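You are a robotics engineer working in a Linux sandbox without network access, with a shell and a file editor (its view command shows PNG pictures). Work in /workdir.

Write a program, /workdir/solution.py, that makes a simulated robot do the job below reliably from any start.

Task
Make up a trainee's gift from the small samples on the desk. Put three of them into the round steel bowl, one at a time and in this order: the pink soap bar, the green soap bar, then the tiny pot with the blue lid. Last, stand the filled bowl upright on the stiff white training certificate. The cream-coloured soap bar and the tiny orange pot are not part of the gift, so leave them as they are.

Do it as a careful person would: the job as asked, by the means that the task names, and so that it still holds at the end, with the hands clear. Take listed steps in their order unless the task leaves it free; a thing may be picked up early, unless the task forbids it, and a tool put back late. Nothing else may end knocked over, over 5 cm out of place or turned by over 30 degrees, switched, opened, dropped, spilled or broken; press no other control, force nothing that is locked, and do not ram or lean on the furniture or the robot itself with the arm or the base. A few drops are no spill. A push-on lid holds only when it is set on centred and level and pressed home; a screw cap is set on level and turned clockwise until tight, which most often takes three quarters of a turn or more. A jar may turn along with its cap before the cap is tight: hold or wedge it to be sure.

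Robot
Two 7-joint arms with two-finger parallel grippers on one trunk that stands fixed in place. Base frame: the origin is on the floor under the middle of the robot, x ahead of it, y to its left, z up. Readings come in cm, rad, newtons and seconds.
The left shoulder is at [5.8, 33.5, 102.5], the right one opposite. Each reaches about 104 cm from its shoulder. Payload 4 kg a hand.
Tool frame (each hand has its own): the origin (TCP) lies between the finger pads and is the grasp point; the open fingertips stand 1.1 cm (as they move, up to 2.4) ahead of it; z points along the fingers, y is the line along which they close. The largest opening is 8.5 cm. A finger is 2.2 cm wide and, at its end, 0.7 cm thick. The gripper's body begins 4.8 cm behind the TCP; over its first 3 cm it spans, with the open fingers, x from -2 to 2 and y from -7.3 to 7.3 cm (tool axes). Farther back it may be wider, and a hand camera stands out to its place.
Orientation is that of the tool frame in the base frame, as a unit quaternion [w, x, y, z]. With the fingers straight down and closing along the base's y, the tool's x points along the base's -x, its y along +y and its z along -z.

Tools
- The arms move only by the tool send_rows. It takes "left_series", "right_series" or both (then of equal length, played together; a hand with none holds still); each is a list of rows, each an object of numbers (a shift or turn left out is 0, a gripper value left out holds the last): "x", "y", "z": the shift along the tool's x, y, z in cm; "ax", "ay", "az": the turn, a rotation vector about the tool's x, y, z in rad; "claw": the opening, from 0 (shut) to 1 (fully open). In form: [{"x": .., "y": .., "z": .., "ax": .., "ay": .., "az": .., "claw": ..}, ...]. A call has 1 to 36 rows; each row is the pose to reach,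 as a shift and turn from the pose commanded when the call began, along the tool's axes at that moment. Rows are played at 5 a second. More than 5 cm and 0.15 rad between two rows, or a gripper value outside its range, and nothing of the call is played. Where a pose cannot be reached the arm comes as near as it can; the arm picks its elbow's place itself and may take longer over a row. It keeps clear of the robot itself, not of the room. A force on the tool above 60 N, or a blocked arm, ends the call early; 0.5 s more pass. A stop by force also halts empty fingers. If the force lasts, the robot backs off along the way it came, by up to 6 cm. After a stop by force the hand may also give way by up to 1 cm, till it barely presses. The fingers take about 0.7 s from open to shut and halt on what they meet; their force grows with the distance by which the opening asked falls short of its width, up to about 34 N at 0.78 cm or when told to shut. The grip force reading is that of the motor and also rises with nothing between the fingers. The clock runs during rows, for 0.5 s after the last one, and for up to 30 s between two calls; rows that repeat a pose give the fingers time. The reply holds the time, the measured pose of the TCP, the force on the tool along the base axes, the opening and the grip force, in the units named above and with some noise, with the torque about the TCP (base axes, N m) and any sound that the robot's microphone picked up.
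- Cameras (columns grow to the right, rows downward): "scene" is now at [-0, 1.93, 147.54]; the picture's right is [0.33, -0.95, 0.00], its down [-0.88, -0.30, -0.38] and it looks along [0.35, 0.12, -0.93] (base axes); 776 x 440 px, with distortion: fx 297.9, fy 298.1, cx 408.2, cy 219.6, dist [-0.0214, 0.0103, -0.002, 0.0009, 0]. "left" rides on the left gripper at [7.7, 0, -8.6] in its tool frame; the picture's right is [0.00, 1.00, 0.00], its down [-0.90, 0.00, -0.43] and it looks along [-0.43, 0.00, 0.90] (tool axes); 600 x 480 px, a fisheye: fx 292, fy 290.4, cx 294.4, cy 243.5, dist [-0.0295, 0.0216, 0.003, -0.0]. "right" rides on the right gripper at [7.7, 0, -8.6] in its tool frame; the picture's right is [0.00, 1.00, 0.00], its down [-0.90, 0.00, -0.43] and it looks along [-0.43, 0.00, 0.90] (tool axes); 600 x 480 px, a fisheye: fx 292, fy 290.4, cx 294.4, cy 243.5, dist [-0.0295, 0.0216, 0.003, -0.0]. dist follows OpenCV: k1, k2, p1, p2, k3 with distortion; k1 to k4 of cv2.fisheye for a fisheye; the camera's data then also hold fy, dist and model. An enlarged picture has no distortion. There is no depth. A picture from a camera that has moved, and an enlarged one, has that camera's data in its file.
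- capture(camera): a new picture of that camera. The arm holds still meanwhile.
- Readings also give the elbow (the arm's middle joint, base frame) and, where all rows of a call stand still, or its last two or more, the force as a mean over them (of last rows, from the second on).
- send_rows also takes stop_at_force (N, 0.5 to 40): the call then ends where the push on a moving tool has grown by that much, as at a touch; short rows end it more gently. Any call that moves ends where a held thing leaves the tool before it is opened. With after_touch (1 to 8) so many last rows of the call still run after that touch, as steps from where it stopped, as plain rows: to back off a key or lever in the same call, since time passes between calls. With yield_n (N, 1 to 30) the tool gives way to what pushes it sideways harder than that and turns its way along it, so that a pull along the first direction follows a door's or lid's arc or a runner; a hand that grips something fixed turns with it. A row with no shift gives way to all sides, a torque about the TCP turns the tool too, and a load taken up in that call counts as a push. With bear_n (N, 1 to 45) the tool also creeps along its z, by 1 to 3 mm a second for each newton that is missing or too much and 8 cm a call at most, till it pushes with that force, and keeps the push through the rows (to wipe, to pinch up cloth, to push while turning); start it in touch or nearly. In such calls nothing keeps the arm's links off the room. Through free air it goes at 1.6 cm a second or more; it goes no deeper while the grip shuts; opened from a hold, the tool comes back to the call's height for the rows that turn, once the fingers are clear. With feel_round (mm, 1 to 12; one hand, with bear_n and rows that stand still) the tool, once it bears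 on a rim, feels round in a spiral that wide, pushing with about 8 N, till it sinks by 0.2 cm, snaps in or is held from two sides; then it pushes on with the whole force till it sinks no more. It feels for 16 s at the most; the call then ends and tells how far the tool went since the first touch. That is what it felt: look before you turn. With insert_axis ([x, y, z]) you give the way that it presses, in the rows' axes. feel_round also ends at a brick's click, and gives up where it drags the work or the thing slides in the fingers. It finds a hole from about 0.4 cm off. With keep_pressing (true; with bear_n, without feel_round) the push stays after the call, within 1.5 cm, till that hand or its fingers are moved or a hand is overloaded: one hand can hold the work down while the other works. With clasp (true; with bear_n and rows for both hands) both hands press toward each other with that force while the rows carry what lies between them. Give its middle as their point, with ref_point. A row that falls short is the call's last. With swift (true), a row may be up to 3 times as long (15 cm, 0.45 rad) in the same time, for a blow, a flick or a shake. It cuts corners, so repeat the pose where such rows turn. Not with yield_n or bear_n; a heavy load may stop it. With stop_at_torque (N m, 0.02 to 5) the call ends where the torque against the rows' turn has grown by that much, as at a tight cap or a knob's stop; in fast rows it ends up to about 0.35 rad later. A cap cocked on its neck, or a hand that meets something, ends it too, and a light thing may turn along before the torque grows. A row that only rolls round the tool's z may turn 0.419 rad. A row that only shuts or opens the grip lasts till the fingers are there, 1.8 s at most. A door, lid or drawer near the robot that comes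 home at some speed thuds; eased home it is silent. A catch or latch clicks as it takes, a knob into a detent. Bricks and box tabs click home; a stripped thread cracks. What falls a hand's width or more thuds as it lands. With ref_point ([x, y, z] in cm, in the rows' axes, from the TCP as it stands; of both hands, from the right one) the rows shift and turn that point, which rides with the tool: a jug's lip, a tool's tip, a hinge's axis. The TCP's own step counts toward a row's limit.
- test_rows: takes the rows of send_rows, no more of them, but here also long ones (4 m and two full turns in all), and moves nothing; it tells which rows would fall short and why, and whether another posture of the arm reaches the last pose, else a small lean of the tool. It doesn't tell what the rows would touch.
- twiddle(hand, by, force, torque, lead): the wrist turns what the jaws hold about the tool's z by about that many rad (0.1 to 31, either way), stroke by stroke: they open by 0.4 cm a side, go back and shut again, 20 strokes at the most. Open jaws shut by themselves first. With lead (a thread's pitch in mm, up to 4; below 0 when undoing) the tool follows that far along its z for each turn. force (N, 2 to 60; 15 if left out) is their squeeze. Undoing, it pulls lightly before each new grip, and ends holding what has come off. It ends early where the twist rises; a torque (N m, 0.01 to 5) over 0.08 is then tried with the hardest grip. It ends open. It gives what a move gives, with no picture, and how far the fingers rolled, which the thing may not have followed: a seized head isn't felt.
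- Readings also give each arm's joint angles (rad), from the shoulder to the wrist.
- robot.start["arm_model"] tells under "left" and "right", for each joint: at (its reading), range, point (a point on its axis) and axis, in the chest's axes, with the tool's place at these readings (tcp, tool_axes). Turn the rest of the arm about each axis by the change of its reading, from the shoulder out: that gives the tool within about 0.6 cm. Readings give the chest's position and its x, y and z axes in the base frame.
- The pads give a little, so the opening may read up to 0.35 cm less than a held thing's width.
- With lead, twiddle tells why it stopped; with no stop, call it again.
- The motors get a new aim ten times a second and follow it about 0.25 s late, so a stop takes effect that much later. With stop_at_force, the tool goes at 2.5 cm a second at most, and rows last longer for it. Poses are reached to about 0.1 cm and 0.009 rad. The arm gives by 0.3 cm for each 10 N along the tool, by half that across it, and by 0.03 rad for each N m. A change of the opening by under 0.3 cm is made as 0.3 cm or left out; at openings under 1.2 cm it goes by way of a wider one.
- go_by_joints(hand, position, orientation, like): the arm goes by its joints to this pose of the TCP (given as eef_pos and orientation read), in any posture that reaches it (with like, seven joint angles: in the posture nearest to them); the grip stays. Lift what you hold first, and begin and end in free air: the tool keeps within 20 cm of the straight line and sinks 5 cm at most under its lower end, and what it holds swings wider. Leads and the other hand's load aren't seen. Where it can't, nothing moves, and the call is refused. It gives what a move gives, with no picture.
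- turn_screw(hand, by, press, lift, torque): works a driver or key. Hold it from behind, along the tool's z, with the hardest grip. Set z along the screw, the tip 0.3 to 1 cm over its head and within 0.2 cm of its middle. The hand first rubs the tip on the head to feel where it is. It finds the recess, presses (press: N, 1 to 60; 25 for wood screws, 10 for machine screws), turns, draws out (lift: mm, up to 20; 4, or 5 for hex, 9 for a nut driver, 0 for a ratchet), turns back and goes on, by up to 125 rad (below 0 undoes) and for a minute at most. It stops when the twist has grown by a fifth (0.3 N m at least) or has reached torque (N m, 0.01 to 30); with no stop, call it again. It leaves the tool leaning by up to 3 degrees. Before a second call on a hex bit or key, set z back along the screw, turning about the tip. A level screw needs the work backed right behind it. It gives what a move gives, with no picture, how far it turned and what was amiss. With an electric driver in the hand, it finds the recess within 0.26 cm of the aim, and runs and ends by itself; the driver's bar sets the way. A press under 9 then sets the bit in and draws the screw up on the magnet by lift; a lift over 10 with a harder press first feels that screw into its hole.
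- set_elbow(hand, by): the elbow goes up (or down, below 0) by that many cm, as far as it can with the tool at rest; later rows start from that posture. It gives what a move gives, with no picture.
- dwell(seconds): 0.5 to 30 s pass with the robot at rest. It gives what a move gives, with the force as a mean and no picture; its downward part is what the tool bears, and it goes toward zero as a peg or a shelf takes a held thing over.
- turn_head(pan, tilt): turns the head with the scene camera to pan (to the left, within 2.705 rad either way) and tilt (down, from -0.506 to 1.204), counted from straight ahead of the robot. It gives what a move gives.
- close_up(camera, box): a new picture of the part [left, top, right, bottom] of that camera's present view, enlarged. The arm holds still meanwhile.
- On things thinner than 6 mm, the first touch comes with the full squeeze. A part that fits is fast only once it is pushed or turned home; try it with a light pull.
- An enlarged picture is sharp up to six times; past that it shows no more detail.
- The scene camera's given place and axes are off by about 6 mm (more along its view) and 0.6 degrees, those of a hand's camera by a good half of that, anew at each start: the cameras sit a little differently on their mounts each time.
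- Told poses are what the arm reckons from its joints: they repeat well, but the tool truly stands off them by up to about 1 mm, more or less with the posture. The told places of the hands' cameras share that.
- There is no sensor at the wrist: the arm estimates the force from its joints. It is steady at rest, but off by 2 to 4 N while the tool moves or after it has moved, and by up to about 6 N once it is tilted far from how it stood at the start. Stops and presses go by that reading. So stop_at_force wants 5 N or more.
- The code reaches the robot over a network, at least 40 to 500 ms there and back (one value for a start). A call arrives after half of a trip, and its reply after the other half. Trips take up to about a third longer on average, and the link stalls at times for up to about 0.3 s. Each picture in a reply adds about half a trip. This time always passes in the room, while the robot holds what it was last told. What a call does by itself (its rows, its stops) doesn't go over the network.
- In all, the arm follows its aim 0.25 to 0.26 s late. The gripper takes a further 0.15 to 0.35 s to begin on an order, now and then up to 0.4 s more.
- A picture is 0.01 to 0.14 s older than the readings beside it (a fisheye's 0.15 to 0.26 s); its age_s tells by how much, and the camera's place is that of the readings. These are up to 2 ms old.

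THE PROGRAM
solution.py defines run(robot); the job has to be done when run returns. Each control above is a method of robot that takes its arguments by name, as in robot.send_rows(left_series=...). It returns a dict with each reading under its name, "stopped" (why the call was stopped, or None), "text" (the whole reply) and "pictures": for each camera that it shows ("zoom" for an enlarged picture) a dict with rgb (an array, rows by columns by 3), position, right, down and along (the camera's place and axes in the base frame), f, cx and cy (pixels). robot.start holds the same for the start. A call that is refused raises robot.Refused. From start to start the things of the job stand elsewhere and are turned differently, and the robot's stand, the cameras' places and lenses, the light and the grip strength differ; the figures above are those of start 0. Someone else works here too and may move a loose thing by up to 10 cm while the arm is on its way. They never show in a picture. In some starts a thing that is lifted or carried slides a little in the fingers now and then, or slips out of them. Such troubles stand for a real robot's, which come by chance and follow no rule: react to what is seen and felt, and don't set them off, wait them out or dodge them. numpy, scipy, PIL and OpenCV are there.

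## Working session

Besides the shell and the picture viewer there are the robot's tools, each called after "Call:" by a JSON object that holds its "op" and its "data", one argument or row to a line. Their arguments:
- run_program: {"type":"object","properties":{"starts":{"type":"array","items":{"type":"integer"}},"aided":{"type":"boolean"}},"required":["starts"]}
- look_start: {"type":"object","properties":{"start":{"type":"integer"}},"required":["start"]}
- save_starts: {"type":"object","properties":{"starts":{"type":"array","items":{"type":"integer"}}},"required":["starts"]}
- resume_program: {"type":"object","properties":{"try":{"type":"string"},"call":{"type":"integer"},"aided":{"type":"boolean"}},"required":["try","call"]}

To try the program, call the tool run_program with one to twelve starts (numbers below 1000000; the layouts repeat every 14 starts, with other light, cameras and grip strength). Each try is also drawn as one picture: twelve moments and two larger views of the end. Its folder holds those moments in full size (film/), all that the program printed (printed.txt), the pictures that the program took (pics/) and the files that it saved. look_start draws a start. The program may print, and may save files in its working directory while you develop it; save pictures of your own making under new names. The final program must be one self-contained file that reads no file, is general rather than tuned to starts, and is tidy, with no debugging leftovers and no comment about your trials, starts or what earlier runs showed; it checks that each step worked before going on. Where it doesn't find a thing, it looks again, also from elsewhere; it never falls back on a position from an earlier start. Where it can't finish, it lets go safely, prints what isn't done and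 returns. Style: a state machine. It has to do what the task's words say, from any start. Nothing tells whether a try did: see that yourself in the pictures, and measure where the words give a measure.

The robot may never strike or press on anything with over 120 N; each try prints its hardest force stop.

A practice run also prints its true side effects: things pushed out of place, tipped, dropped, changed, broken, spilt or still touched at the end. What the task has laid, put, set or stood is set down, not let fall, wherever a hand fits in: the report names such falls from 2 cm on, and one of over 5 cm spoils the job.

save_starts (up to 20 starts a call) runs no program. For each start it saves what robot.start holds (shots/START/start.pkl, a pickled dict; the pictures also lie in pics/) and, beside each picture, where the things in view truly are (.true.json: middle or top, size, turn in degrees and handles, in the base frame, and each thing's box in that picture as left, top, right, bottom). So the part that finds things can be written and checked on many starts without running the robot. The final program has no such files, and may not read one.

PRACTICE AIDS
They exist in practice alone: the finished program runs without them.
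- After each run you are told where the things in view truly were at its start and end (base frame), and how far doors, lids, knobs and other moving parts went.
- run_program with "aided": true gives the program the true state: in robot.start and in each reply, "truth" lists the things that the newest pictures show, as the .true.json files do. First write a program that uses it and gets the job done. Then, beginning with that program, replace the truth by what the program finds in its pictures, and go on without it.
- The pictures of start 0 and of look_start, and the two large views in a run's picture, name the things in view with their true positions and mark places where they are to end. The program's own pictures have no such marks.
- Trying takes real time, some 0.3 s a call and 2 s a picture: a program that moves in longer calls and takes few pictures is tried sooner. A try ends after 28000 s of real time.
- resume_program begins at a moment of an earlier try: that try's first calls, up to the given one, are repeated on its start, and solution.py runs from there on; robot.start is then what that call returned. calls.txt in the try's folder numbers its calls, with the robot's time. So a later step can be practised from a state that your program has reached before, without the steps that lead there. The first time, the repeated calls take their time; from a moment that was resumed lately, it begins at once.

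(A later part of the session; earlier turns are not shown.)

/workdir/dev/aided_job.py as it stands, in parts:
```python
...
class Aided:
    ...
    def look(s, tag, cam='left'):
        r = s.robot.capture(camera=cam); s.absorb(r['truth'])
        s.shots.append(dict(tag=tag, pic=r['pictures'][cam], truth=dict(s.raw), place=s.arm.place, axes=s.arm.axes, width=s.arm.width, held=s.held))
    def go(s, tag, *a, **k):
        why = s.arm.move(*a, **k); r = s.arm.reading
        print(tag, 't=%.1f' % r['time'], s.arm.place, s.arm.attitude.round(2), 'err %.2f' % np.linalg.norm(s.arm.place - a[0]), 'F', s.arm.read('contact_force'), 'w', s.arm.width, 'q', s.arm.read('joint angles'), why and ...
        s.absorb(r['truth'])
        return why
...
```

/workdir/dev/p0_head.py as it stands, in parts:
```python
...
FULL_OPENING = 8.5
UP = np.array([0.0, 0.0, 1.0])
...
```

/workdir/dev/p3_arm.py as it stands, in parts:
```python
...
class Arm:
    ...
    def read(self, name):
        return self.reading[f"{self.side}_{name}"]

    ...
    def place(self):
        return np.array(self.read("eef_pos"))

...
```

```bash
cd /workdir; ls; ls dev runs; cat dev/p0_head.py dev/p2_plan.py
```

```text
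dev
m.png
m2.png
m_left0.png
m_left1.png
m_scene0.png
m_scene1.png
pics
runs
shots
solution.py
start0
dev:
aided_job.py
base.py
cam.py
mont.py
p0_head.py
p2_plan.py
p3_arm.py
t1.py
t2.py
t3.py

runs:
002_start0
003_start0
004_start0
005_start1
006_start1
008_start1
009_start0
009_start2
009_start3
009_start4
009_start5
009_start6
009_start7
"""Make up the trainee's gift: three samples into the bowl, the bowl onto the certificate.

The left arm does the work and finds everything with its hand camera.
Lengths are in cm, angles in rad, and places in the base frame.
"""
from dataclasses import dataclass, replace
from itertools import product

import cv2
import numpy as np
from scipy.spatial.transform import Rotation

DESK_Z = 75.0
BAR_SIZE = (7.6, 5.2, 2.4)
POT_SIZE = (3.9, 3.9, 2.8)
CARD_SIZE = (25.0, 17.0, 0.5)
BOWL_SIZE = (18.0, 18.0, 7.5)
BOWL_INSIDE_RADIUS = 8.45
BOWL_WALL_RADIUS = 8.7
BOWL_FLOOR = 0.85

PINK, GREEN, CREAM = "pink soap bar", "green soap bar", "cream soap bar"
BLUE, ORANGE = "pot with the blue lid", "orange pot"
BOWL, CARD = "steel bowl", "training certificate"
GIFT = (PINK, GREEN, BLUE)
SAMPLES = (PINK, GREEN, CREAM, BLUE, ORANGE)

SHOULDER = np.array([5.8, 33.5, 102.5])
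WRIST_TO_TCP = 31.0
WRIST_REACH = (27.0, 71.5)
YAW_RANGE = 2.3
FULL_OPENING = 8.5
UP = np.array([0.0, 0.0, 1.0])
FINGERS_DOWN = np.diag([1.0, -1.0, -1.0])


# ---------------------------------------------------------------- geometry

def wrap(angle, period=2 * np.pi):
    return (angle + period / 2) % period - period / 2


def turn_z(yaw):
    return Rotation.from_rotvec(np.multiply.outer(yaw, UP)).as_matrix()


def tool_axes(attitude):
    """Axes of a downward tool for (yaw, tilt of the closing line, lean about that line)."""
    return Rotation.from_euler("ZXY", attitude).as_matrix() @ FINGERS_DOWN


def bearing(place):
    """Direction in which the arm reaches out to a place."""
    offset = np.asarray(place)[..., :2] - SHOULDER[:2]
    return np.arctan2(offset[..., 1], offset[..., 0])


def reachable(place, attitude):
    wrist = place - WRIST_TO_TCP * tool_axes(attitude)[..., 2]
    stretch = np.linalg.norm(wrist - SHOULDER, axis=-1)
    twist = np.abs(np.asarray(attitude)[..., 0] - bearing(wrist))
    return (stretch > WRIST_REACH[0]) & (stretch < WRIST_REACH[1]) & (twist < YAW_RANGE)


def prism_distance(beside, above):
    """Signed distance from a prism, given those from its side and from its top."""
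    outside = np.hypot(np.maximum(beside, 0), np.maximum(above, 0))
    return outside + np.minimum(np.maximum(beside, above), 0)


@dataclass(frozen=True)
class Thing:
    """An upright prism with rounded vertical edges; foot is the middle of its underside."""
    name: str
    foot: np.ndarray
    yaw: float
    size: tuple
    rounding: float

    @property
    def top(self):
        return self.foot[2] + self.size[2]

    @property
    def is_round(self):
        return 2 * self.rounding >= self.size[0]

    def gap(self, points):
        """Signed distance of points from the footprint, seen from above."""
        local = np.abs((points[..., :2] - self.foot[:2]) @ turn_z(self.yaw)[:2, :2])
        local -= np.array(self.size[:2]) / 2 - self.rounding
        return prism_distance(local[..., 0], local[..., 1]) - self.rounding

    def distance(self, points):
        return prism_distance(self.gap(points), points[..., 2] - self.top)

    def outline(self, height=0.0, count=32):
        """Points evenly spread round the thing at a height above its foot."""
        angle = np.linspace(0, 2 * np.pi, 64, endpoint=False) + np.pi / 64
        rays = np.c_[np.cos(angle), np.sin(angle)]
        ring = np.sign(rays) * (np.array(self.size[:2]) / 2 - self.rounding) + self.rounding * rays
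        ring = resample(ring, count)
        return np.c_[ring, np.full(count, height)] @ turn_z(self.yaw).T + self.foot


def resample(polygon, count):
    """Points evenly spread along a closed polygon."""
    closed = np.vstack([polygon, polygon[:1]])
    run = np.r_[0, np.cumsum(np.linalg.norm(np.diff(closed, axis=0), axis=1))]
    stops = np.linspace(0, run[-1], count, endpoint=False)
    return np.column_stack([np.interp(stops, run, column) for column in closed.T])


def fingertip_lead(opening):
    """How far the fingertips stand ahead of the TCP; they swing forward as they shut."""
    return np.sqrt(5.75 ** 2 - (opening / 2 - 0.57) ** 2) - 3.3


def hand_points(opening):
    """Points on the outside of the fingers, the palm and the camera, in the tool frame."""
    # (half width, out from the pad, back from the tip)
    finger = [(1.1, 0.0, 0.0), (1.1, 0.7, 0.0), (0.8, 1.3, 0.7), (1.1, 0.0, 2.0), (1.0, 1.9, 2.0),
              (1.2, 2.5, 3.3), (1.4, 3.1, 4.6), (1.4, 3.2, 5.6), (1.4, 3.4, 6.6), (1.4, 3.7, 8.0)]
    corners = [(x, min(opening / 2 + out, 7.4), fingertip_lead(opening) - back) for x, out, back in finger]
    corners += [(2.0, 2.0, -4.8), (3.8, 2.0, -7.5), (5.5, 1.8, -8.0)]
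    points = [(sx * x, sy * y, z) for x, y, z in corners for sx in (-1, 1) for sy in (-1, 1)]
    points += [(x, y, z) for x, z in ((6.3, -7.7), (9.3, -7.0), (10.3, -9.5)) for y in (-2.0, 2.0)]
    return np.array(points)


def clearance(points, obstacles):
    """Least distance between each set of points (last two axes) and the obstacles."""
    least = np.full(points.shape[:-2], np.inf)
    for obstacle in obstacles:
        least = np.minimum(least, obstacle.distance(points).min(axis=-1))
    return least


# ---------------------------------------------------------------- planning

@dataclass(frozen=True)
class Grip:
    """A tool pose, the opening to have there, and the width that the fingers hold."""
    place: np.ndarray
    attitude: np.ndarray
    opening: float
    width: float


def plan_pick(thing, obstacles, shunned=()):
    """The most comfortable grip from above that is in reach and clear of the obstacles."""
    if thing.is_round:
        sides = [(yaw, thing.size[0]) for yaw in np.arange(-np.pi, np.pi, np.pi / 12)]
    else:
        sides = [(thing.yaw + quarter * np.pi / 2, thing.size[1 - quarter % 2]) for quarter in range(4)]
    outward = bearing(thing.foot)
    easy_lean = -0.3 if thing.is_round else 0.0
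    best, best_score = None, -np.inf
    for (yaw, width), spare in product(sides, (3.2, 2.0, 1.0)):
        yaw = outward + wrap(yaw - outward)
        opening = min(width + spare, FULL_OPENING)
        attitudes = np.array(list(product([yaw], np.linspace(-0.3, 0.3, 7), np.linspace(-0.6, 0.6, 9))))
        axes = tool_axes(attitudes)
        pad = np.array([0, 0, fingertip_lead(width) - 0.8])
        places = thing.foot + max(thing.size[2] - 1.4, 1.4) * UP - axes @ pad
        hand = places[:, None] + hand_points(opening) @ axes.transpose(0, 2, 1)
        lift = np.maximum(thing.foot[2] + 0.3 - hand[..., 2].min(axis=1), 0)
        places += lift[:, None] * UP
        room = clearance(hand + lift[:, None, None] * UP, obstacles)
        score = (2 * np.minimum(np.minimum(room, (opening - width) / 2), 1.0) + 0.1 * np.minimum(room, 2.5)
                 + 0.05 * (opening - width) - 0.5 * width - 4 * np.abs(attitudes[:, 1])
                 - np.abs(attitudes[:, 2] - easy_lean) - 0.15 * abs(yaw - outward))
        score -= sum(abs(wrap(yaw - other)) < 0.4 for other in shunned)
        usable = (room > 0) & reachable(places, attitudes) & reachable(places + 10 * UP, attitudes)
        score[~usable] = -np.inf
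        pick = np.argmax(score)
        if score[pick] > best_score:
            best, best_score = Grip(places[pick], attitudes[pick], opening, width), score[pick]
    return best


def room_left(bowl, contents, shape, feet, yaws):
    """Radius of the widest free spot on the bowl's floor, for each place of one more thing."""
    grid = np.mgrid[-7:7.1:0.5, -7:7.1:0.5].reshape(2, -1).T
    free = BOWL_INSIDE_RADIUS - np.linalg.norm(grid, axis=1)
    grid = grid + bowl.foot[:2]
    for other in contents:
        free = np.minimum(free, other.gap(grid))
    grid, free = grid[free > 1.5], free[free > 1.5]
    if not len(grid):
        return np.zeros(len(feet))
    local = (grid - feet[:, None, :2]) @ turn_z(yaws)[:, :2, :2]
    return np.minimum(free, replace(shape, foot=np.zeros(3), yaw=0.0).gap(local)).max(axis=1)


def plan_release(thing, grip, bowl, contents, more_to_come):
    """Where to set the gripped thing down in the bowl: on the floor, else on what lies there.

    The hand is wider than the bowl allows near its wall, so it may tip the thing a little:
    one edge then touches down, and the thing settles flat as the fingers open.
    Returns the tool pose and where the thing comes to lie.
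    """
    opening = min(grip.width + 1.0, FULL_OPENING)
    unturn = turn_z(-grip.attitude[0])
    body = np.vstack([thing.outline(0, 20), thing.outline(thing.size[2], 10)])
    body = (body - grip.place) @ unturn.T @ tool_axes([0, 0, grip.attitude[2]])
    foot = unturn @ (thing.foot - grip.place)
    lying = (thing.outline(0, 20) - thing.foot) @ unturn.T
    spots = np.mgrid[-6.3:6.4:0.3, -6.3:6.4:0.3, 0:1].reshape(3, -1).T
    yaws = bearing(bowl.foot) + np.arange(-12, 13) * np.pi / 18
    floor = bowl.foot[2] + BOWL_FLOOR
    tips = [(0, 0), (0.2, 0), (-0.2, 0), (0.38, 0), (-0.38, 0), (0, 0.2), (0, -0.2)]

    for support in [None] + sorted(contents, key=lambda other: -other.top):
        level = floor if support is None else support.top
        best, best_score = None, -np.inf
        for tilt, lean in tips:
            axes = tool_axes([0, tilt, grip.attitude[2] + lean])
            tipped = body @ axes.T
            place = -tipped[:20].mean(axis=0) * [1, 1, 0] + (level - tipped[:, 2].min()) * UP
            points = np.vstack([tipped + place, hand_points(opening) @ axes.T + place, lying + level * UP])
            shifted = spots[:, None] + points
            wall = prism_distance(BOWL_INSIDE_RADIUS - np.linalg.norm(shifted[..., :2], axis=-1),
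                                  shifted[..., 2] - bowl.top).min(axis=1)
            shifted, wall, fitting = shifted[wall > 0.2], wall[wall > 0.2], spots[wall > 0.2]
            for yaw in yaws if len(wall) else ():
                turn, origin = turn_z(yaw).T, bowl.foot * [1, 1, 0]
                attitude = np.array([yaw, tilt, grip.attitude[2] + lean])
                places, feet = (fitting + place) @ turn + origin, fitting @ turn + origin + level * UP
                others = [other for other in contents if other.top > level + 0.2]
                room = np.minimum(wall, clearance(shifted @ turn + origin, others))
                usable = (room > 0.2) & reachable(places, attitude) & reachable(places + 10 * UP, attitude)
                if support is not None:
                    usable &= support.gap(feet) < -min(support.size[:2]) / 4
                if not usable.any():
                    continue
                places, feet, room = places[usable], feet[usable], room[usable]
                heading = thing.yaw - grip.attitude[0] + yaw
                score = (4 * np.minimum(room, 0.6) + 0.1 * np.minimum(room, 1.5)
                         - 0.5 * abs(tilt) - 1.0 * abs(lean) - 0.03 * abs(yaw - grip.attitude[0]))
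                if more_to_come:
                    score += room_left(bowl, contents, thing, feet, np.full(len(feet), heading))
                pick = np.argmax(score)
                if score[pick] > best_score:
                    best_score = score[pick]
                    best = (Grip(places[pick], attitude, opening, grip.width),
                            replace(thing, foot=feet[pick], yaw=heading), room[pick])
        if best is not None:
            return best
    return None


def plan_rim_grips(bowl, card, obstacles):
    """Grips on the bowl's wall to take it up and to set it down on the card's middle."""
    best, best_score = None, -np.inf
    for heading, hand, lean in product(np.arange(0, 2 * np.pi, np.pi / 12), (-1, 1), (0, -0.25, 0.25)):
        spoke = BOWL_WALL_RADIUS * np.array([np.cos(heading), np.sin(heading), 0])
        spoke += (BOWL_SIZE[2] - 1.0) * UP
        attitude = np.array([wrap(heading + hand * np.pi / 2), 0, lean])
        take = Grip(bowl.foot + spoke, attitude, 3.6, 0.5)
        leave = replace(take, place=card.foot + CARD_SIZE[2] * UP + spoke)
        if not all(reachable(g.place + rise * UP, attitude) for g in (take, leave) for rise in (0, 10)):
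            continue
        room = clearance(take.place + hand_points(take.opening) @ tool_axes(attitude).T, obstacles)
        score = min(room, 1.5) + np.sin(heading) - 0.3 * abs(attitude[0]) - 2 * abs(lean)
        if room > 0.2 and score > best_score:
            best, best_score = take, score
    return best
```

```bash
cd /workdir; cat dev/p3_arm.py dev/aided_job.py dev/cam.py
```

```text
# ---------------------------------------------------------------- the arm

class Trouble(Exception):
    """A step did not work out."""


class Arm:
    """Straight moves of one hand between (place, attitude) poses."""

    def __init__(self, robot, side):
        self.robot, self.side = robot, side
        self.reading = robot.start
        self.attitude = np.zeros(3)
        self.note(robot.start)

    def read(self, name):
        return self.reading[f"{self.side}_{name}"]

    @property
    def place(self):
        return np.array(self.read("eef_pos"))

    @property
    def axes(self):
        return Rotation.from_quat(np.roll(self.read("orientation"), -1)).as_matrix()

    @property
    def width(self):
        return self.read("grip_width")

    def note(self, reading):
        """Take in a reading; the yaw is counted on without wrapping, as the wrist turns."""
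        self.reading = reading
        attitude = Rotation.from_matrix(self.axes @ FINGERS_DOWN).as_euler("ZXY")
        attitude[0] = self.attitude[0] + wrap(attitude[0] - self.attitude[0])
        self.attitude = attitude

    def play(self, rows, **options):
        self.note(self.robot.send_rows(**{f"{self.side}_series": rows}, **options))
        return self.reading["stopped"]

    def move(self, place, attitude=None, opening=None, speed=3.0, touch=None):
        """Go to a pose, at about `speed` cm a row. Returns why the move was stopped, if it was."""
        start = np.r_[self.place, self.attitude]
        way = np.r_[place, self.attitude if attitude is None else attitude] - start
        count = int(np.ceil(max(np.linalg.norm(way[:3]) / speed, np.linalg.norm(way[3:]) / 0.11, 1)))
        shares = np.linspace(0, 1, count + 1)[1:]
        if touch is None:
            shares -= 0.25 * np.sin(2 * np.pi * shares) / (2 * np.pi)
        poses = start + np.outer(np.r_[shares, 1.0], way)
        options = {} if touch is None else {"stop_at_force": touch}
        for part in np.array_split(poses, -(-len(poses) // 24)):
            shifts = (part[:, :3] - self.place) @ self.axes
            turns = Rotation.from_matrix(self.axes.T @ tool_axes(part[:, 3:])).as_rotvec()
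            rows = [dict(zip(("x", "y", "z", "ax", "ay", "az"), map(float, row))) for row in np.c_[shifts, turns]]
            if opening is not None:
                rows[0]["claw"] = opening / FULL_OPENING
            stopped = self.play(rows, **options)
            if stopped:
                return stopped
            if np.linalg.norm(self.place - part[-1, :3]) > 1.0:
                return "the arm fell short"
        return None

    def take_posture(self, place, joints):
        """Go to a place with the fingers straight down, in the posture nearest to the given one."""
        orientation = np.roll(Rotation.from_matrix(FINGERS_DOWN).as_quat(), 1)
        reading = self.robot.go_by_joints(hand=self.side, position=list(map(float, place)),
                                          orientation=orientation.tolist(), like=list(joints))
        self.attitude = np.zeros(3)
        self.note(reading)

    def set_opening(self, opening):
        self.play([{"claw": opening / FULL_OPENING}] * 3)


import pickle
KIND = {PINK: 'soap', GREEN: 'soap', CREAM: 'soap', BLUE: 'pot', ORANGE: 'pot', BOWL: 'bowl', CARD: 'certificate'}
class Aided:
    def __init__(s, robot):
        s.robot = robot; s.arm = Arm(robot, 'left'); s.W = {}; s.raw = {}; s.shots = []; s.offset = None
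    def absorb(s, truth):
        for kind in ('soap', 'pot', 'bowl', 'certificate'):
            ts = [t for t in truth if kind in t['name']]
            names = [n for n in KIND if KIND[n] == kind]
            if not all(n in s.raw for n in names):
                if len(ts) < len(names): continue
                if kind == 'soap':
                    ts.sort(key=lambda t: -t['centre'][1]); cream = ts.pop(0)
                    ts.sort(key=lambda t: abs(t['centre'][0] - cream['centre'][0] - 11) + abs(t['centre'][1] - cream['centre'][1] + 40))
                    ts = [ts[1], ts[0], cream]
                else: ts.sort(key=lambda t: t['centre'][1])
                for n, t in zip(names, ts): s.raw[n] = t
                continue
            from scipy.optimize import linear_sum_assignment as lsa
            if not ts: continue
            C = np.array([[np.sqrt(np.linalg.norm(np.subtract(t['centre'], s.raw[n]['centre']))) for n in names] for t in ts])
            for i, j in zip(*lsa(C)):
                if C[i, j] ** 2 > 0.35 or abs(ts[i]['tilt'] - s.raw[names[j]]['tilt']) > 3:
                    if names[j] != s.held or True: print('      >', names[j], ts[i]['centre'], ts[i]['yaw'], ts[i]['tilt'], 'rel', (np.subtract(ts[i]['centre'], s.arm.place) @ s.arm.axes).round(2) if names[j] == s.held else '')
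                s.raw[names[j]] = ts[i]
        for n, t in s.raw.items():
            size, rd = {'soap': (BAR_SIZE, .7), 'pot': (POT_SIZE, 1.95), 'bowl': (BOWL_SIZE, 9), 'certificate': (CARD_SIZE, .1)}[KIND[n]]
            s.W[n] = Thing(n, np.array([*t['centre'][:2], t['foot_top_z'][0]]), np.radians(t['yaw']), size, rd)
    held = None
    def look(s, tag, cam='left'):
        r = s.robot.capture(camera=cam); s.absorb(r['truth'])
        s.shots.append(dict(tag=tag, pic=r['pictures'][cam], truth=dict(s.raw), place=s.arm.place, axes=s.arm.axes, width=s.arm.width, held=s.held))
    def go(s, tag, *a, **k):
        why = s.arm.move(*a, **k); r = s.arm.reading
        print(tag, 't=%.1f' % r['time'], s.arm.place, s.arm.attitude.round(2), 'err %.2f' % np.linalg.norm(s.arm.place - a[0]), 'F', s.arm.read('contact_force'), 'w', s.arm.width, 'q', s.arm.read('joint angles'), why and why[:90], [l for l in r['text'].split('\n') if not l.startswith(('left_', 'left joints', 'right', 'chest', 'head', 'time', 'stopped'))])
        s.absorb(r['truth'])
        return why
    def grip(s, w):
        s.arm.set_opening(w); print('   opening', w, s.arm.width, s.arm.read('gripper_force')); s.absorb(s.arm.reading['truth'])
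    def survey(s):
        s.go('up', [*s.arm.place[:2], max(s.arm.place[2], 95)])
        s.go('survey', [53, 16, 108], [0, 0, 0], FULL_OPENING); s.look('survey')
    def over_bowl(s, z=92):
        b = s.W[BOWL]; y = bearing(b.foot)
        s.go('over bowl', b.foot * [1, 1, 0] + turn_z(y) @ [-4.5, 0, z], [y, 0, 0]); s.look('check')
    def item(s, n, cont):
        for attempt in range(4):
            for k in range(3):
                t = s.W[n]; g = plan_pick(t, [o for m, o in s.W.items() if m != n])
                s.go('hover', g.place + 10 * UP, g.attitude, g.opening); s.look('hover ' + n)
                if np.linalg.norm(s.W[n].foot - t.foot) < 0.6: break
            if s.go('descend', g.place, g.attitude, speed=0.6, touch=8):
                s.go('up', s.arm.place + 10 * UP); s.look('blocked'); continue
            s.grip(0); s.held = n
            s.go('lift', g.place + 10.5 * UP, speed=2.0); s.look('held ' + n)
            if s.arm.width > 3:
                b = s.W[BOWL]
                for k in range(3):
                    b = s.W[BOWL]
                    rel, lying, room = plan_release(t, g, b, [s.W[c] for c in cont], n != BLUE)
                    print('   plan', lying.foot.round(2), np.degrees(lying.yaw).round(), 'room %.2f' % room)
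                    why = s.go('carry', rel.place + 9.5 * UP, rel.attitude, speed=2.5); s.look('carry ' + n)
                    if why or np.linalg.norm(s.W[BOWL].foot - b.foot) < 0.4: break
            if s.arm.width > 3:
                s.go('lower', rel.place - 0.8 * UP, rel.attitude, speed=0.45, touch=5)
                print('   above plan', (s.arm.place - rel.place).round(2))
                if s.arm.width > 3:
                    s.grip(rel.opening); s.held = None
                    s.go('retreat', s.arm.place + 10 * UP, speed=1.5)
            s.held = None
            s.go('up', [*s.arm.place[:2], max(s.arm.place[2], 89)])
            s.grip(FULL_OPENING)
            s.over_bowl()
            if s.W[BOWL].gap(s.W[n].foot) < 0: return
            s.survey()
    def run(s):
        r = Arm(s.robot, 'right'); park = np.array([36, -42, 114.])
        b = lambda p: np.arctan2(p[1] + 33.5, p[0] - 5.8)
        print(r.move(park, r.attitude + [b(park) - b(r.place), 0, 0]), r.read('joint angles'))
        s.absorb(s.robot.start['truth'])
        s.arm.take_posture([50, 22, 108], [0.25, 0.3, 0, 1.4, 0, 1.45, -0.3]); print(s.arm.reading['text'])
        s.survey()
        if len(s.W) < 7:
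            s.go('survey2', [60, 16, 108], [0, 0, -0.2]); s.look('survey2')
        cont = []
        for n in GIFT:
            s.item(n, cont); cont.append(n)
        for attempt in range(3):
            c = s.W[CARD]
            s.go('card', c.foot * [1, 1, 0] + [-2, 0, 98], [0, 0, 0]); s.look('card')
            for k in range(3):
                b = s.W[BOWL]; g = plan_rim_grips(b, s.W[CARD], [o for m, o in s.W.items() if m != BOWL])
                s.go('hover', g.place + 10 * UP, g.attitude, g.opening); s.look('hover bowl')
                if np.linalg.norm(s.W[BOWL].foot - b.foot) < 0.5: break
            if s.go('descend', g.place, g.attitude, speed=0.6, touch=8):
                s.go('up', s.arm.place + 10 * UP); continue
            s.grip(0); s.held = BOWL
            why = s.go('lift', g.place + 4 * UP, speed=1.0); s.look('held bowl')
            goal = s.W[CARD].foot + CARD_SIZE[2] * UP + g.place - b.foot
            if not why:
                why = s.go('carry', goal + 3.5 * UP, speed=1.5); s.look('carry bowl'); s.look('carry bowl scene', 'scene')
            if not why:
                s.go('lower', goal - 0.6 * UP, speed=0.3, touch=7)
                print('   above plan', (s.arm.place - goal).round(2))
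            s.grip(3.0); s.held = None
            s.go('up', s.arm.place + 8 * UP, speed=1.5)
            s.grip(FULL_OPENING)
            s.over_bowl(98)
            if np.linalg.norm(s.W[BOWL].foot[:2] - s.W[CARD].foot[:2]) < 1.5: break
        print('END', {n: (t['centre'], t['tilt']) for n, t in s.raw.items()})

def run(robot):
    job = Aided(robot)
    try: job.run()
    finally: pickle.dump(job.shots, open('shots.pkl', 'wb'))
import numpy as np, cv2, json, pickle
from PIL import Image
def load(png):
    p = json.load(open(png[:-4] + '.json'))
    p = {k: (np.array(v) if isinstance(v, list) else v) for k, v in p.items()}
    p['rgb'] = np.array(Image.open(png).convert('RGB'))
    return p
def project(p, X):
    d = np.asarray(X, float) - p['position']
    x, y, z = d @ p['right'], d @ p['down'], d @ p['along']
    m = p.get('model')
    if m == 'fisheye':
        r = np.hypot(x, y) + 1e-9; t = np.arctan2(r, z); k = p['dist']; t2 = t * t
        s = t * (1 + t2 * (k[0] + t2 * (k[1] + t2 * (k[2] + t2 * k[3])))) / r
        u, v = x * s, y * s
    else:
        u, v = x / z, y / z
        if m:
            k1, k2, p1, p2, k3 = p['dist']; r2 = u * u + v * v; s = 1 + r2 * (k1 + r2 * (k2 + r2 * k3))
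            u, v = u * s + 2 * p1 * u * v + p2 * (r2 + 2 * u * u), v * s + p1 * (r2 + 2 * v * v) + 2 * p2 * u * v
    return np.stack([p['f'] * u + p['cx'], p.get('fy', p['f']) * v + p['cy']], -1)
def topview(p, c, half, z, res):
    a = np.arange(-half, half + 1e-6, res)
    X, Y = np.meshgrid(c[0] + a, c[1] + a, indexing='ij')
    uv = project(p, np.stack([X, Y, np.full_like(X, z)], -1)).astype(np.float32)
    return cv2.remap(p['rgb'], uv[..., 0], uv[..., 1], cv2.INTER_LINEAR)
```

```bash
cd /workdir; cat runs/009_start7/printed.txt; ls runs/009_start7; cat runs/009_start7/calls.txt | cut -c1-200 | head -80
```

```text
None [-0.255, -0.005, 0.045, 1.562, -0.003, 1.585, 2.606]
time: 12.5
left_eef_pos: [50.03, 22.01, 107.97]
left_orientation: [0.0, 1.0, 0.002, 0.0]
left_contact_force: [1.0, -1.9, 1.2]
left_ft_torque: [0.33, 0.12, 0.1]
left_grip_width: 8.51
left_gripper_force: 0.1
left_joint angles: [0.215, 0.344, -0.04, 1.33, 0.012, 1.47, -0.257]
left_elbow: [19.9, 30.5, 142.1]
right_eef_pos: [35.91, -42.01, 114.03]
right_orientation: [-0.001, 0.406, 0.914, 0.001]
right_contact_force: [1.2, 0.6, 1.0]
right_ft_torque: [-0.01, 0.01, -0.01]
right_grip_width: 8.51
right_gripper_force: 0.1
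right_joint angles: [-0.255, -0.005, 0.045, 1.562, -0.002, 1.585, 2.604]
right_elbow: [5.71, -33.5, 144.58]
chest position: [0.0, -0.01, 102.48]
chest axes: [[1.0, 0.0, 0.0], [0.0, 1.0, 0.0], [0.0, 0.0, 1.0]]
head pan, tilt: [-0.047, 1.093]
up t=13.8 [ 50.04  22.01 107.98] [0. 0. 0.] err 0.01 F [1.1, -1.9, 1.2] w 8.51 q [0.215, 0.344, -0.04, 1.33, 0.012, 1.47, -0.255] None []
survey t=15.6 [ 52.94  15.94 107.98] [0. 0. 0.] err 0.09 F [-1.9, -0.2, -1.8] w 8.51 q [0.316, 0.459, -0.054, 1.154, 0.024, 1.531, -0.367] None []
hover t=20.4 [64.77 -6.52 87.65] [-1.7   0.   -0.15] err 0.06 F [-1.0, 1.2, 1.4] w 8.51 q [0.435, 1.134, -0.415, 0.555, 0.244, 1.417, 1.065] None []
descend t=26.0 [64.82 -6.49 77.72] [-1.69  0.   -0.15] err 0.06 F [0.2, 1.6, -0.2] w 8.51 q [0.417, 1.22, -0.398, 0.691, 0.255, 1.201, 1.054] None []
   opening 0 5.2 25.9
lift t=30.4 [64.84 -6.5  88.14] [-1.69  0.   -0.15] err 0.03 F [0.7, -0.1, -0.1] w 5.2 q [0.438, 1.133, -0.405, 0.541, 0.234, 1.431, 1.059] None []
      > pink soap bar [64.8, -6.7, 86.6] 83.0 0 rel [-0.03  0.02  1.55]
   plan [51.   24.78 75.85] 80.0 room 0.77
carry t=35.7 [52.09 24.85 88.8 ] [-1.74 -0.38 -0.15] err 0.10 F [0.4, 0.6, -0.1] w 5.2 q [-0.134, 0.864, -0.466, 1.222, 0.169, 1.496, 1.421] None []
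      > pink soap bar [51.5, 24.8, 87.4] 80.0 22 rel [-0.08  0.01  1.52]
lower t=41.6 [52.03 24.79 79.43] [-1.74 -0.38 -0.15] err 0.94 F [-1.0, 0.5, 2.4] w 5.2 q [-0.127, 0.983, -0.438, 1.311, 0.209, 1.288, 1.421] stopped in row 23 (left hand): the force on the tool changed by as much as was asked; the  []
      > pink soap bar [51.5, 24.7, 78.0] 80.0 21 rel [-0.05 -0.05  1.53]
   above plan [ 0.02 -0.01  0.14]
   opening 6.2 6.24 0.1
      > pink soap bar [51.2, 24.7, 77.1] 80.0 0 rel [-0.15 -0.1   2.47]
retreat t=46.0 [52.07 24.82 89.44] [-1.74 -0.38 -0.15] err 0.05 F [-2.4, -0.1, -1.7] w 6.24 q [-0.136, 0.848, -0.468, 1.225, 0.168, 1.497, 1.421] None []
up t=47.2 [52.07 24.82 89.42] [-1.74 -0.38 -0.15] err 0.02 F [-2.3, 0.0, -1.7] w 6.24 q [-0.136, 0.85, -0.468, 1.225, 0.168, 1.497, 1.421] None []
   opening 8.5 8.51 0.0
over bowl t=53.2 [50.56 25.69 92.  ] [-0.17 -0.    0.  ] err 0.08 F [-2.0, 0.7, -1.6] w 8.51 q [0.122, 0.468, -0.056, 1.679, 0.031, 0.998, -0.021] None []
hover t=57.6 [67.94  4.   87.71] [-1.57  0.    0.  ] err 0.07 F [0.1, 0.5, -0.2] w 8.51 q [0.356, 1.105, -0.333, 0.592, 0.304, 1.475, 1.031] None []
descend t=63.4 [68.    3.96 77.69] [-1.57  0.   -0.  ] err 0.04 F [-1.7, -0.1, 1.3] w 8.51 q [0.339, 1.192, -0.321, 0.73, 0.311, 1.251, 1.011] None []
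   opening 0 5.2 25.1
lift t=68.1 [67.97  3.93 88.09] [-1.57  0.   -0.01] err 0.12 F [-1.0, 2.3, -3.3] w 5.2 q [0.354, 1.101, -0.328, 0.588, 0.29, 1.477, 1.037] None []
      > green soap bar [68.0, 4.0, 86.6] 90.0 0 rel [-0.08 -0.03  1.49]
   plan [58.   22.96 75.85] 170.0 room 0.55
carry t=72.6 [58.21 23.56 88.55] [-0.18 -0.2  -0.  ] err 0.16 F [-0.8, 0.9, -2.7] w 5.2 q [-0.035, 0.689, -0.166, 1.431, -0.106, 1.044, 0.134] None []
      > green soap bar [58.1, 23.3, 87.1] 170.0 11 rel [-0.07 -0.02  1.48]
lower t=75.8 [58.11 23.51 85.41] [-0.18 -0.2   0.  ] err 7.22 F [0.7, 2.1, -1.0] w 5.2 q [-0.035, 0.731, -0.166, 1.47, -0.106, 0.967, 0.147] stopped in row 9 (left hand): the force on the tool changed by as much as was asked; the c []
      > green soap bar [58.0, 23.2, 83.9] 170.0 11 rel [-0.05  0.02  1.54]
   above plan [0.02 0.03 6.42]
   opening 6.2 6.24 0.0
      > green soap bar [57.9, 22.9, 77.1] 168.0 0 rel [-0.11 -1.01  8.23]
retreat t=80.2 [58.14 23.51 95.42] [-0.18 -0.2  -0.  ] err 0.06 F [0.0, 0.6, -2.3] w 6.24 q [-0.031, 0.614, -0.166, 1.33, -0.108, 1.218, 0.11] None []
up t=81.5 [58.13 23.51 95.38] [-0.18 -0.2  -0.  ] err 0.04 F [-0.1, 0.6, -2.3] w 6.24 q [-0.031, 0.616, -0.168, 1.33, -0.108, 1.218, 0.11] None []
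   opening 8.5 8.51 0.1
over bowl t=85.2 [50.53 25.6  92.04] [-0.17 -0.   -0.  ] err 0.09 F [-1.5, 2.1, 1.0] w 8.51 q [0.094, 0.466, -0.096, 1.684, 0.049, 0.993, -0.037] None []
hover t=88.3 [67.59 14.1  87.75] [-0.26  0.01 -0.3 ] err 0.07 F [0.3, 0.8, -0.8] w 7.12 q [0.262, 0.745, -0.079, 1.367, 0.113, 0.737, -0.126] None []
descend t=93.8 [67.59 14.2  77.77] [-0.27 -0.   -0.3 ] err 0.10 F [0.9, 1.2, -0.7] w 7.12 q [0.26, 0.888, -0.068, 1.445, 0.12, 0.513, -0.126] None []
   opening 0 3.76 25.4
lift t=98.7 [67.56 14.16 88.3 ] [-0.27 -0.   -0.3 ] err 0.05 F [-0.3, 0.6, -2.0] w 3.76 q [0.248, 0.737, -0.089, 1.365, 0.103, 0.745, -0.106] None []
      > pot with the blue lid [68.0, 14.0, 86.9] 90.0 0 rel [0.04 0.04 1.48]
   plan [57.54 29.32 75.85] 165.0 room 0.80
carry t=103.3 [57.29 28.87 88.04] [ 1.05 -0.   -0.3 ] err 0.15 F [0.4, 2.3, -0.8] w 3.76 q [0.56, 0.628, 0.485, 1.66, 0.003, 0.805, -1.225] None []
      > pot with the blue lid [57.5, 29.2, 86.7] 166.0 0 rel [-0.02  0.02  1.4 ]
lower t=109.3 [57.41 28.94 78.73] [ 1.05 -0.   -0.3 ] err 0.87 F [-0.8, 0.2, -0.2] w 3.76 q [0.529, 0.789, 0.443, 1.731, -0.045, 0.579, -1.236] stopped in row 23 (left hand): the force on the tool changed by as much as was asked; the  []
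      > pot with the blue lid [57.6, 29.3, 77.3] 166.0 0 rel [-0.03 -0.02  1.49]
   above plan [ 0.08 -0.    0.06]
   opening 4.9 4.96 0.0
retreat t=113.7 [57.35 28.92 88.76] [ 1.05 -0.   -0.3 ] err 0.05 F [-1.3, 0.9, -2.9] w 4.96 q [0.562, 0.616, 0.492, 1.655, 0.003, 0.817, -1.215] None []
up t=115.1 [57.36 28.95 88.93] [ 1.05 -0.   -0.3 ] err 0.08 F [-1.7, -0.1, -2.8] w 4.96 q [0.562, 0.614, 0.492, 1.651, 0.005, 0.822, -1.215] None []
   opening 8.5 8.51 0.1
over bowl t=120.8 [50.51 25.53 92.05] [-0.18 -0.    0.  ] err 0.08 F [-0.1, -1.0, -0.1] w 8.51 q [0.166, 0.464, 0.005, 1.682, -0.003, 0.998, 0.017] None []
card t=124.7 [28.78  1.02 98.02] [-0.  0. -0.] err 0.11 F [1.3, 2.9, 0.4] w 8.51 q [0.846, 0.276, -0.134, 1.763, 0.047, 1.108, -0.997] None []
hover t=129.2 [52.43 33.37 91.22] [0.27 0.   0.01] err 0.39 F [-2.1, -0.5, -0.2] w 3.6 q [0.07, 0.501, 0.119, 1.649, -0.066, 1.0, -0.195] None []
descend t=134.8 [52.68 33.17 81.54] [ 0.27 -0.   -0.  ] err 0.06 F [0.4, 0.6, 0.3] w 3.6 q [0.061, 0.653, 0.101, 1.759, -0.091, 0.731, -0.18] None []
   opening 0 0.32 21.6
      > green soap bar [58.3, 23.1, 77.1] 171.0 0 rel 
      > pot with the blue lid [57.8, 29.6, 77.3] 168.0 0 rel 
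      > steel bowl [55.3, 25.0, 78.8] 92.0 0 rel 
lift t=139.0 [52.64 33.16 85.43] [ 0.26  0.   -0.  ] err 0.08 F [-1.8, 2.2, -5.9] w 0.29 q [0.07, 0.585, 0.108, 1.728, -0.075, 0.829, -0.185] None []
      > pink soap bar [51.5, 24.7, 80.6] 82.0 3 rel 
      > green soap bar [58.2, 23.2, 80.5] 171.0 3 rel 
      > pot with the blue lid [57.7, 29.7, 81.0] 168.0 3 rel 
      > steel bowl [55.2, 25.0, 82.3] 92.0 3 rel [0.39 8.55 3.1 ]
carry t=145.1 [28.54  9.44 85.65] [ 0.26 -0.01  0.  ] err 0.19 F [0.6, 1.1, -3.2] w 0.32 q [0.845, 0.34, 0.056, 2.178, -0.037, 0.62, -1.023] None []
      > pink soap bar [27.4, 1.0, 81.0] 82.0 2 rel 
      > green soap bar [34.2, -0.5, 80.8] 171.0 2 rel 
      > pot with the blue lid [33.6, 6.0, 81.2] 168.0 2 rel 
      > steel bowl [31.2, 1.3, 82.6] 92.0 2 rel [0.48 8.53 3.1 ]
lower t=150.1 [28.57  9.42 82.07] [ 0.26 -0.02 -0.  ] err 0.69 F [-2.2, 1.8, -0.2] w 0.29 q [0.834, 0.424, 0.047, 2.231, -0.054, 0.469, -1.005] stopped in row 15 (left hand): the force on the tool changed by as much as was asked; the  []
      > pink soap bar [27.5, 0.8, 77.6] 82.0 0 rel 
      > green soap bar [34.3, -0.7, 77.6] 171.0 0 rel 
      > pot with the blue lid [33.7, 5.8, 77.8] 168.0 0 rel 
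      > steel bowl [31.2, 1.2, 79.3] 92.0 0 rel [0.39 8.57 2.93]
   above plan [ 0.12 -0.08  0.07]
   opening 3.0 3.01 0.0
up t=154.1 [28.55  9.44 90.06] [ 0.26 -0.   -0.  ] err 0.02 F [-1.9, 0.7, -0.7] w 3.01 q [0.859, 0.244, 0.066, 2.115, -0.023, 0.777, -1.04] None []
   opening 8.5 8.51 0.1
over bowl t=159.7 [28.41  4.72 98.02] [-0.9 -0.  -0. ] err 0.03 F [-0.8, 0.6, -1.9] w 8.51 q [0.761, 0.204, -0.162, 1.857, 0.037, 1.08, -0.037] None []
END {'pink soap bar': ([27.5, 0.8, 77.6], 0), 'green soap bar': ([34.2, -0.7, 77.6], 0), 'cream soap bar': ([57.0, 44.0, 76.2], 0), 'pot with the blue lid': ([33.7, 5.8, 77.8], 0), 'orange pot': ([71.0, 26.0, 76.4], 0), 'steel bowl': ([31.2, 1.2, 79.3], 0), 'training certificate': ([30.8, 1.0, 75.2], 0)}
calls.txt
film
film.png
pics
printed.txt
shots.pkl
solution.py
1 3.3 s send_rows
2 12.5 s go_by_joints
3 13.8 s send_rows
4 15.6 s send_rows
5 16.0 s capture
6 20.4 s send_rows
7 20.8 s capture
8 26.0 s send_rows
9 28.1 s send_rows
10 30.4 s send_rows
11 30.9 s capture
12 35.7 s send_rows
13 36.0 s capture
14 41.6 s send_rows
15 43.5 s send_rows
16 46.0 s send_rows
17 47.2 s send_rows
18 49.1 s send_rows
19 53.2 s send_rows
20 53.6 s capture
21 57.6 s send_rows
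22 58.0 s capture
23 63.4 s send_rows
24 65.9 s send_rows
25 68.1 s send_rows
26 68.5 s capture
27 72.6 s send_rows
28 72.9 s capture
29 75.8 s send_rows
30 77.8 s send_rows
31 80.2 s send_rows
32 81.5 s send_rows
33 83.5 s send_rows
34 85.2 s send_rows
35 85.5 s capture
36 88.3 s send_rows
37 88.7 s capture
38 93.8 s send_rows
39 96.4 s send_rows
40 98.7 s send_rows
41 99.0 s capture
42 103.3 s send_rows
43 103.7 s capture
44 109.3 s send_rows
45 111.2 s send_rows
46 113.7 s send_rows
47 115.1 s send_rows
48 117.2 s send_rows
49 120.8 s send_rows
50 121.1 s capture
51 124.7 s send_rows
52 125.1 s capture
53 129.2 s send_rows
54 129.7 s capture
55 134.8 s send_rows
56 137.0 s send_rows
57 139.0 s send_rows
58 139.3 s capture
59 145.1 s send_rows
60 145.5 s capture
61 146.0 s capture
62 150.1 s send_rows
63 151.9 s send_rows
64 154.1 s send_rows
65 156.4 s send_rows
66 159.7 s send_rows
67 160.1 s capture
```

```bash
cd /workdir/dev; python3 - <<'E'
s=open('aided_job.py').read()
# quieter log, retry on early stop
s=s.replace("""        print(tag, 't=%.1f' % r['time'], s.arm.place, s.arm.attitude.round(2), 'err %.2f' % np.linalg.norm(s.arm.place - a[0]), 'F', s.arm.read('contact_force'), 'w', s.arm.width, 'q', s.arm.read('joint angles'), why and why[:90], [l for l in r['text'].split('\\n') if not l.startswith(('left_', 'left joints', 'right', 'chest', 'head', 'time', 'stopped'))])""",
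"""        log(tag, 't=%.1f' % r['time'], s.arm.place, s.arm.attitude.round(2), 'err %.2f' % np.linalg.norm(s.arm.place - a[0]), 'F', s.arm.read('contact_force'), 'w', s.arm.width, why and why[:90], [l for l in r['text'].split('\\n') if not l.startswith(('left_', 'left joints', 'right', 'chest', 'head', 'time', 'stopped'))])""")
s=s.replace("print(","log(")
s=s.replace("import pickle\n","import pickle\nLOG=open('log.txt','w')\ndef log(*a): print(*a, file=LOG, flush=True)\n")
s=s.replace("""                s.go('lower', rel.place - 0.8 * UP, rel.attitude, speed=0.45, touch=5)
""","""                for k in range(3):
                    s.go('lower', rel.place - 0.8 * UP, rel.attitude, speed=0.45, touch=6)
                    if s.arm.place[2] - rel.place[2] < 1.2 or s.arm.width < 3: break
""")
s=s.replace("s.go('survey', [53, 16, 108], [0, 0, 0], FULL_OPENING); s.look('survey')","s.go('survey', [53, 16, 108], [0, 0, 0], FULL_OPENING); s.look('survey'); s.look('survey scene', 'scene')")
open('aided_job.py','w').write(s)
E
cat p0_head.py p2_plan.py p3_arm.py aided_job.py > ../solution.py; python3 -m py_compile ../solution.py; cd ..; for d in runs/009_start*; do echo $d; grep -n "^      >" $d/printed.txt | grep -v "rel \[" | awk -F: '$1<60' | head -5; done
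```

```text
runs/009_start0
runs/009_start2
runs/009_start3
runs/009_start4
runs/009_start5
runs/009_start6
runs/009_start7
```

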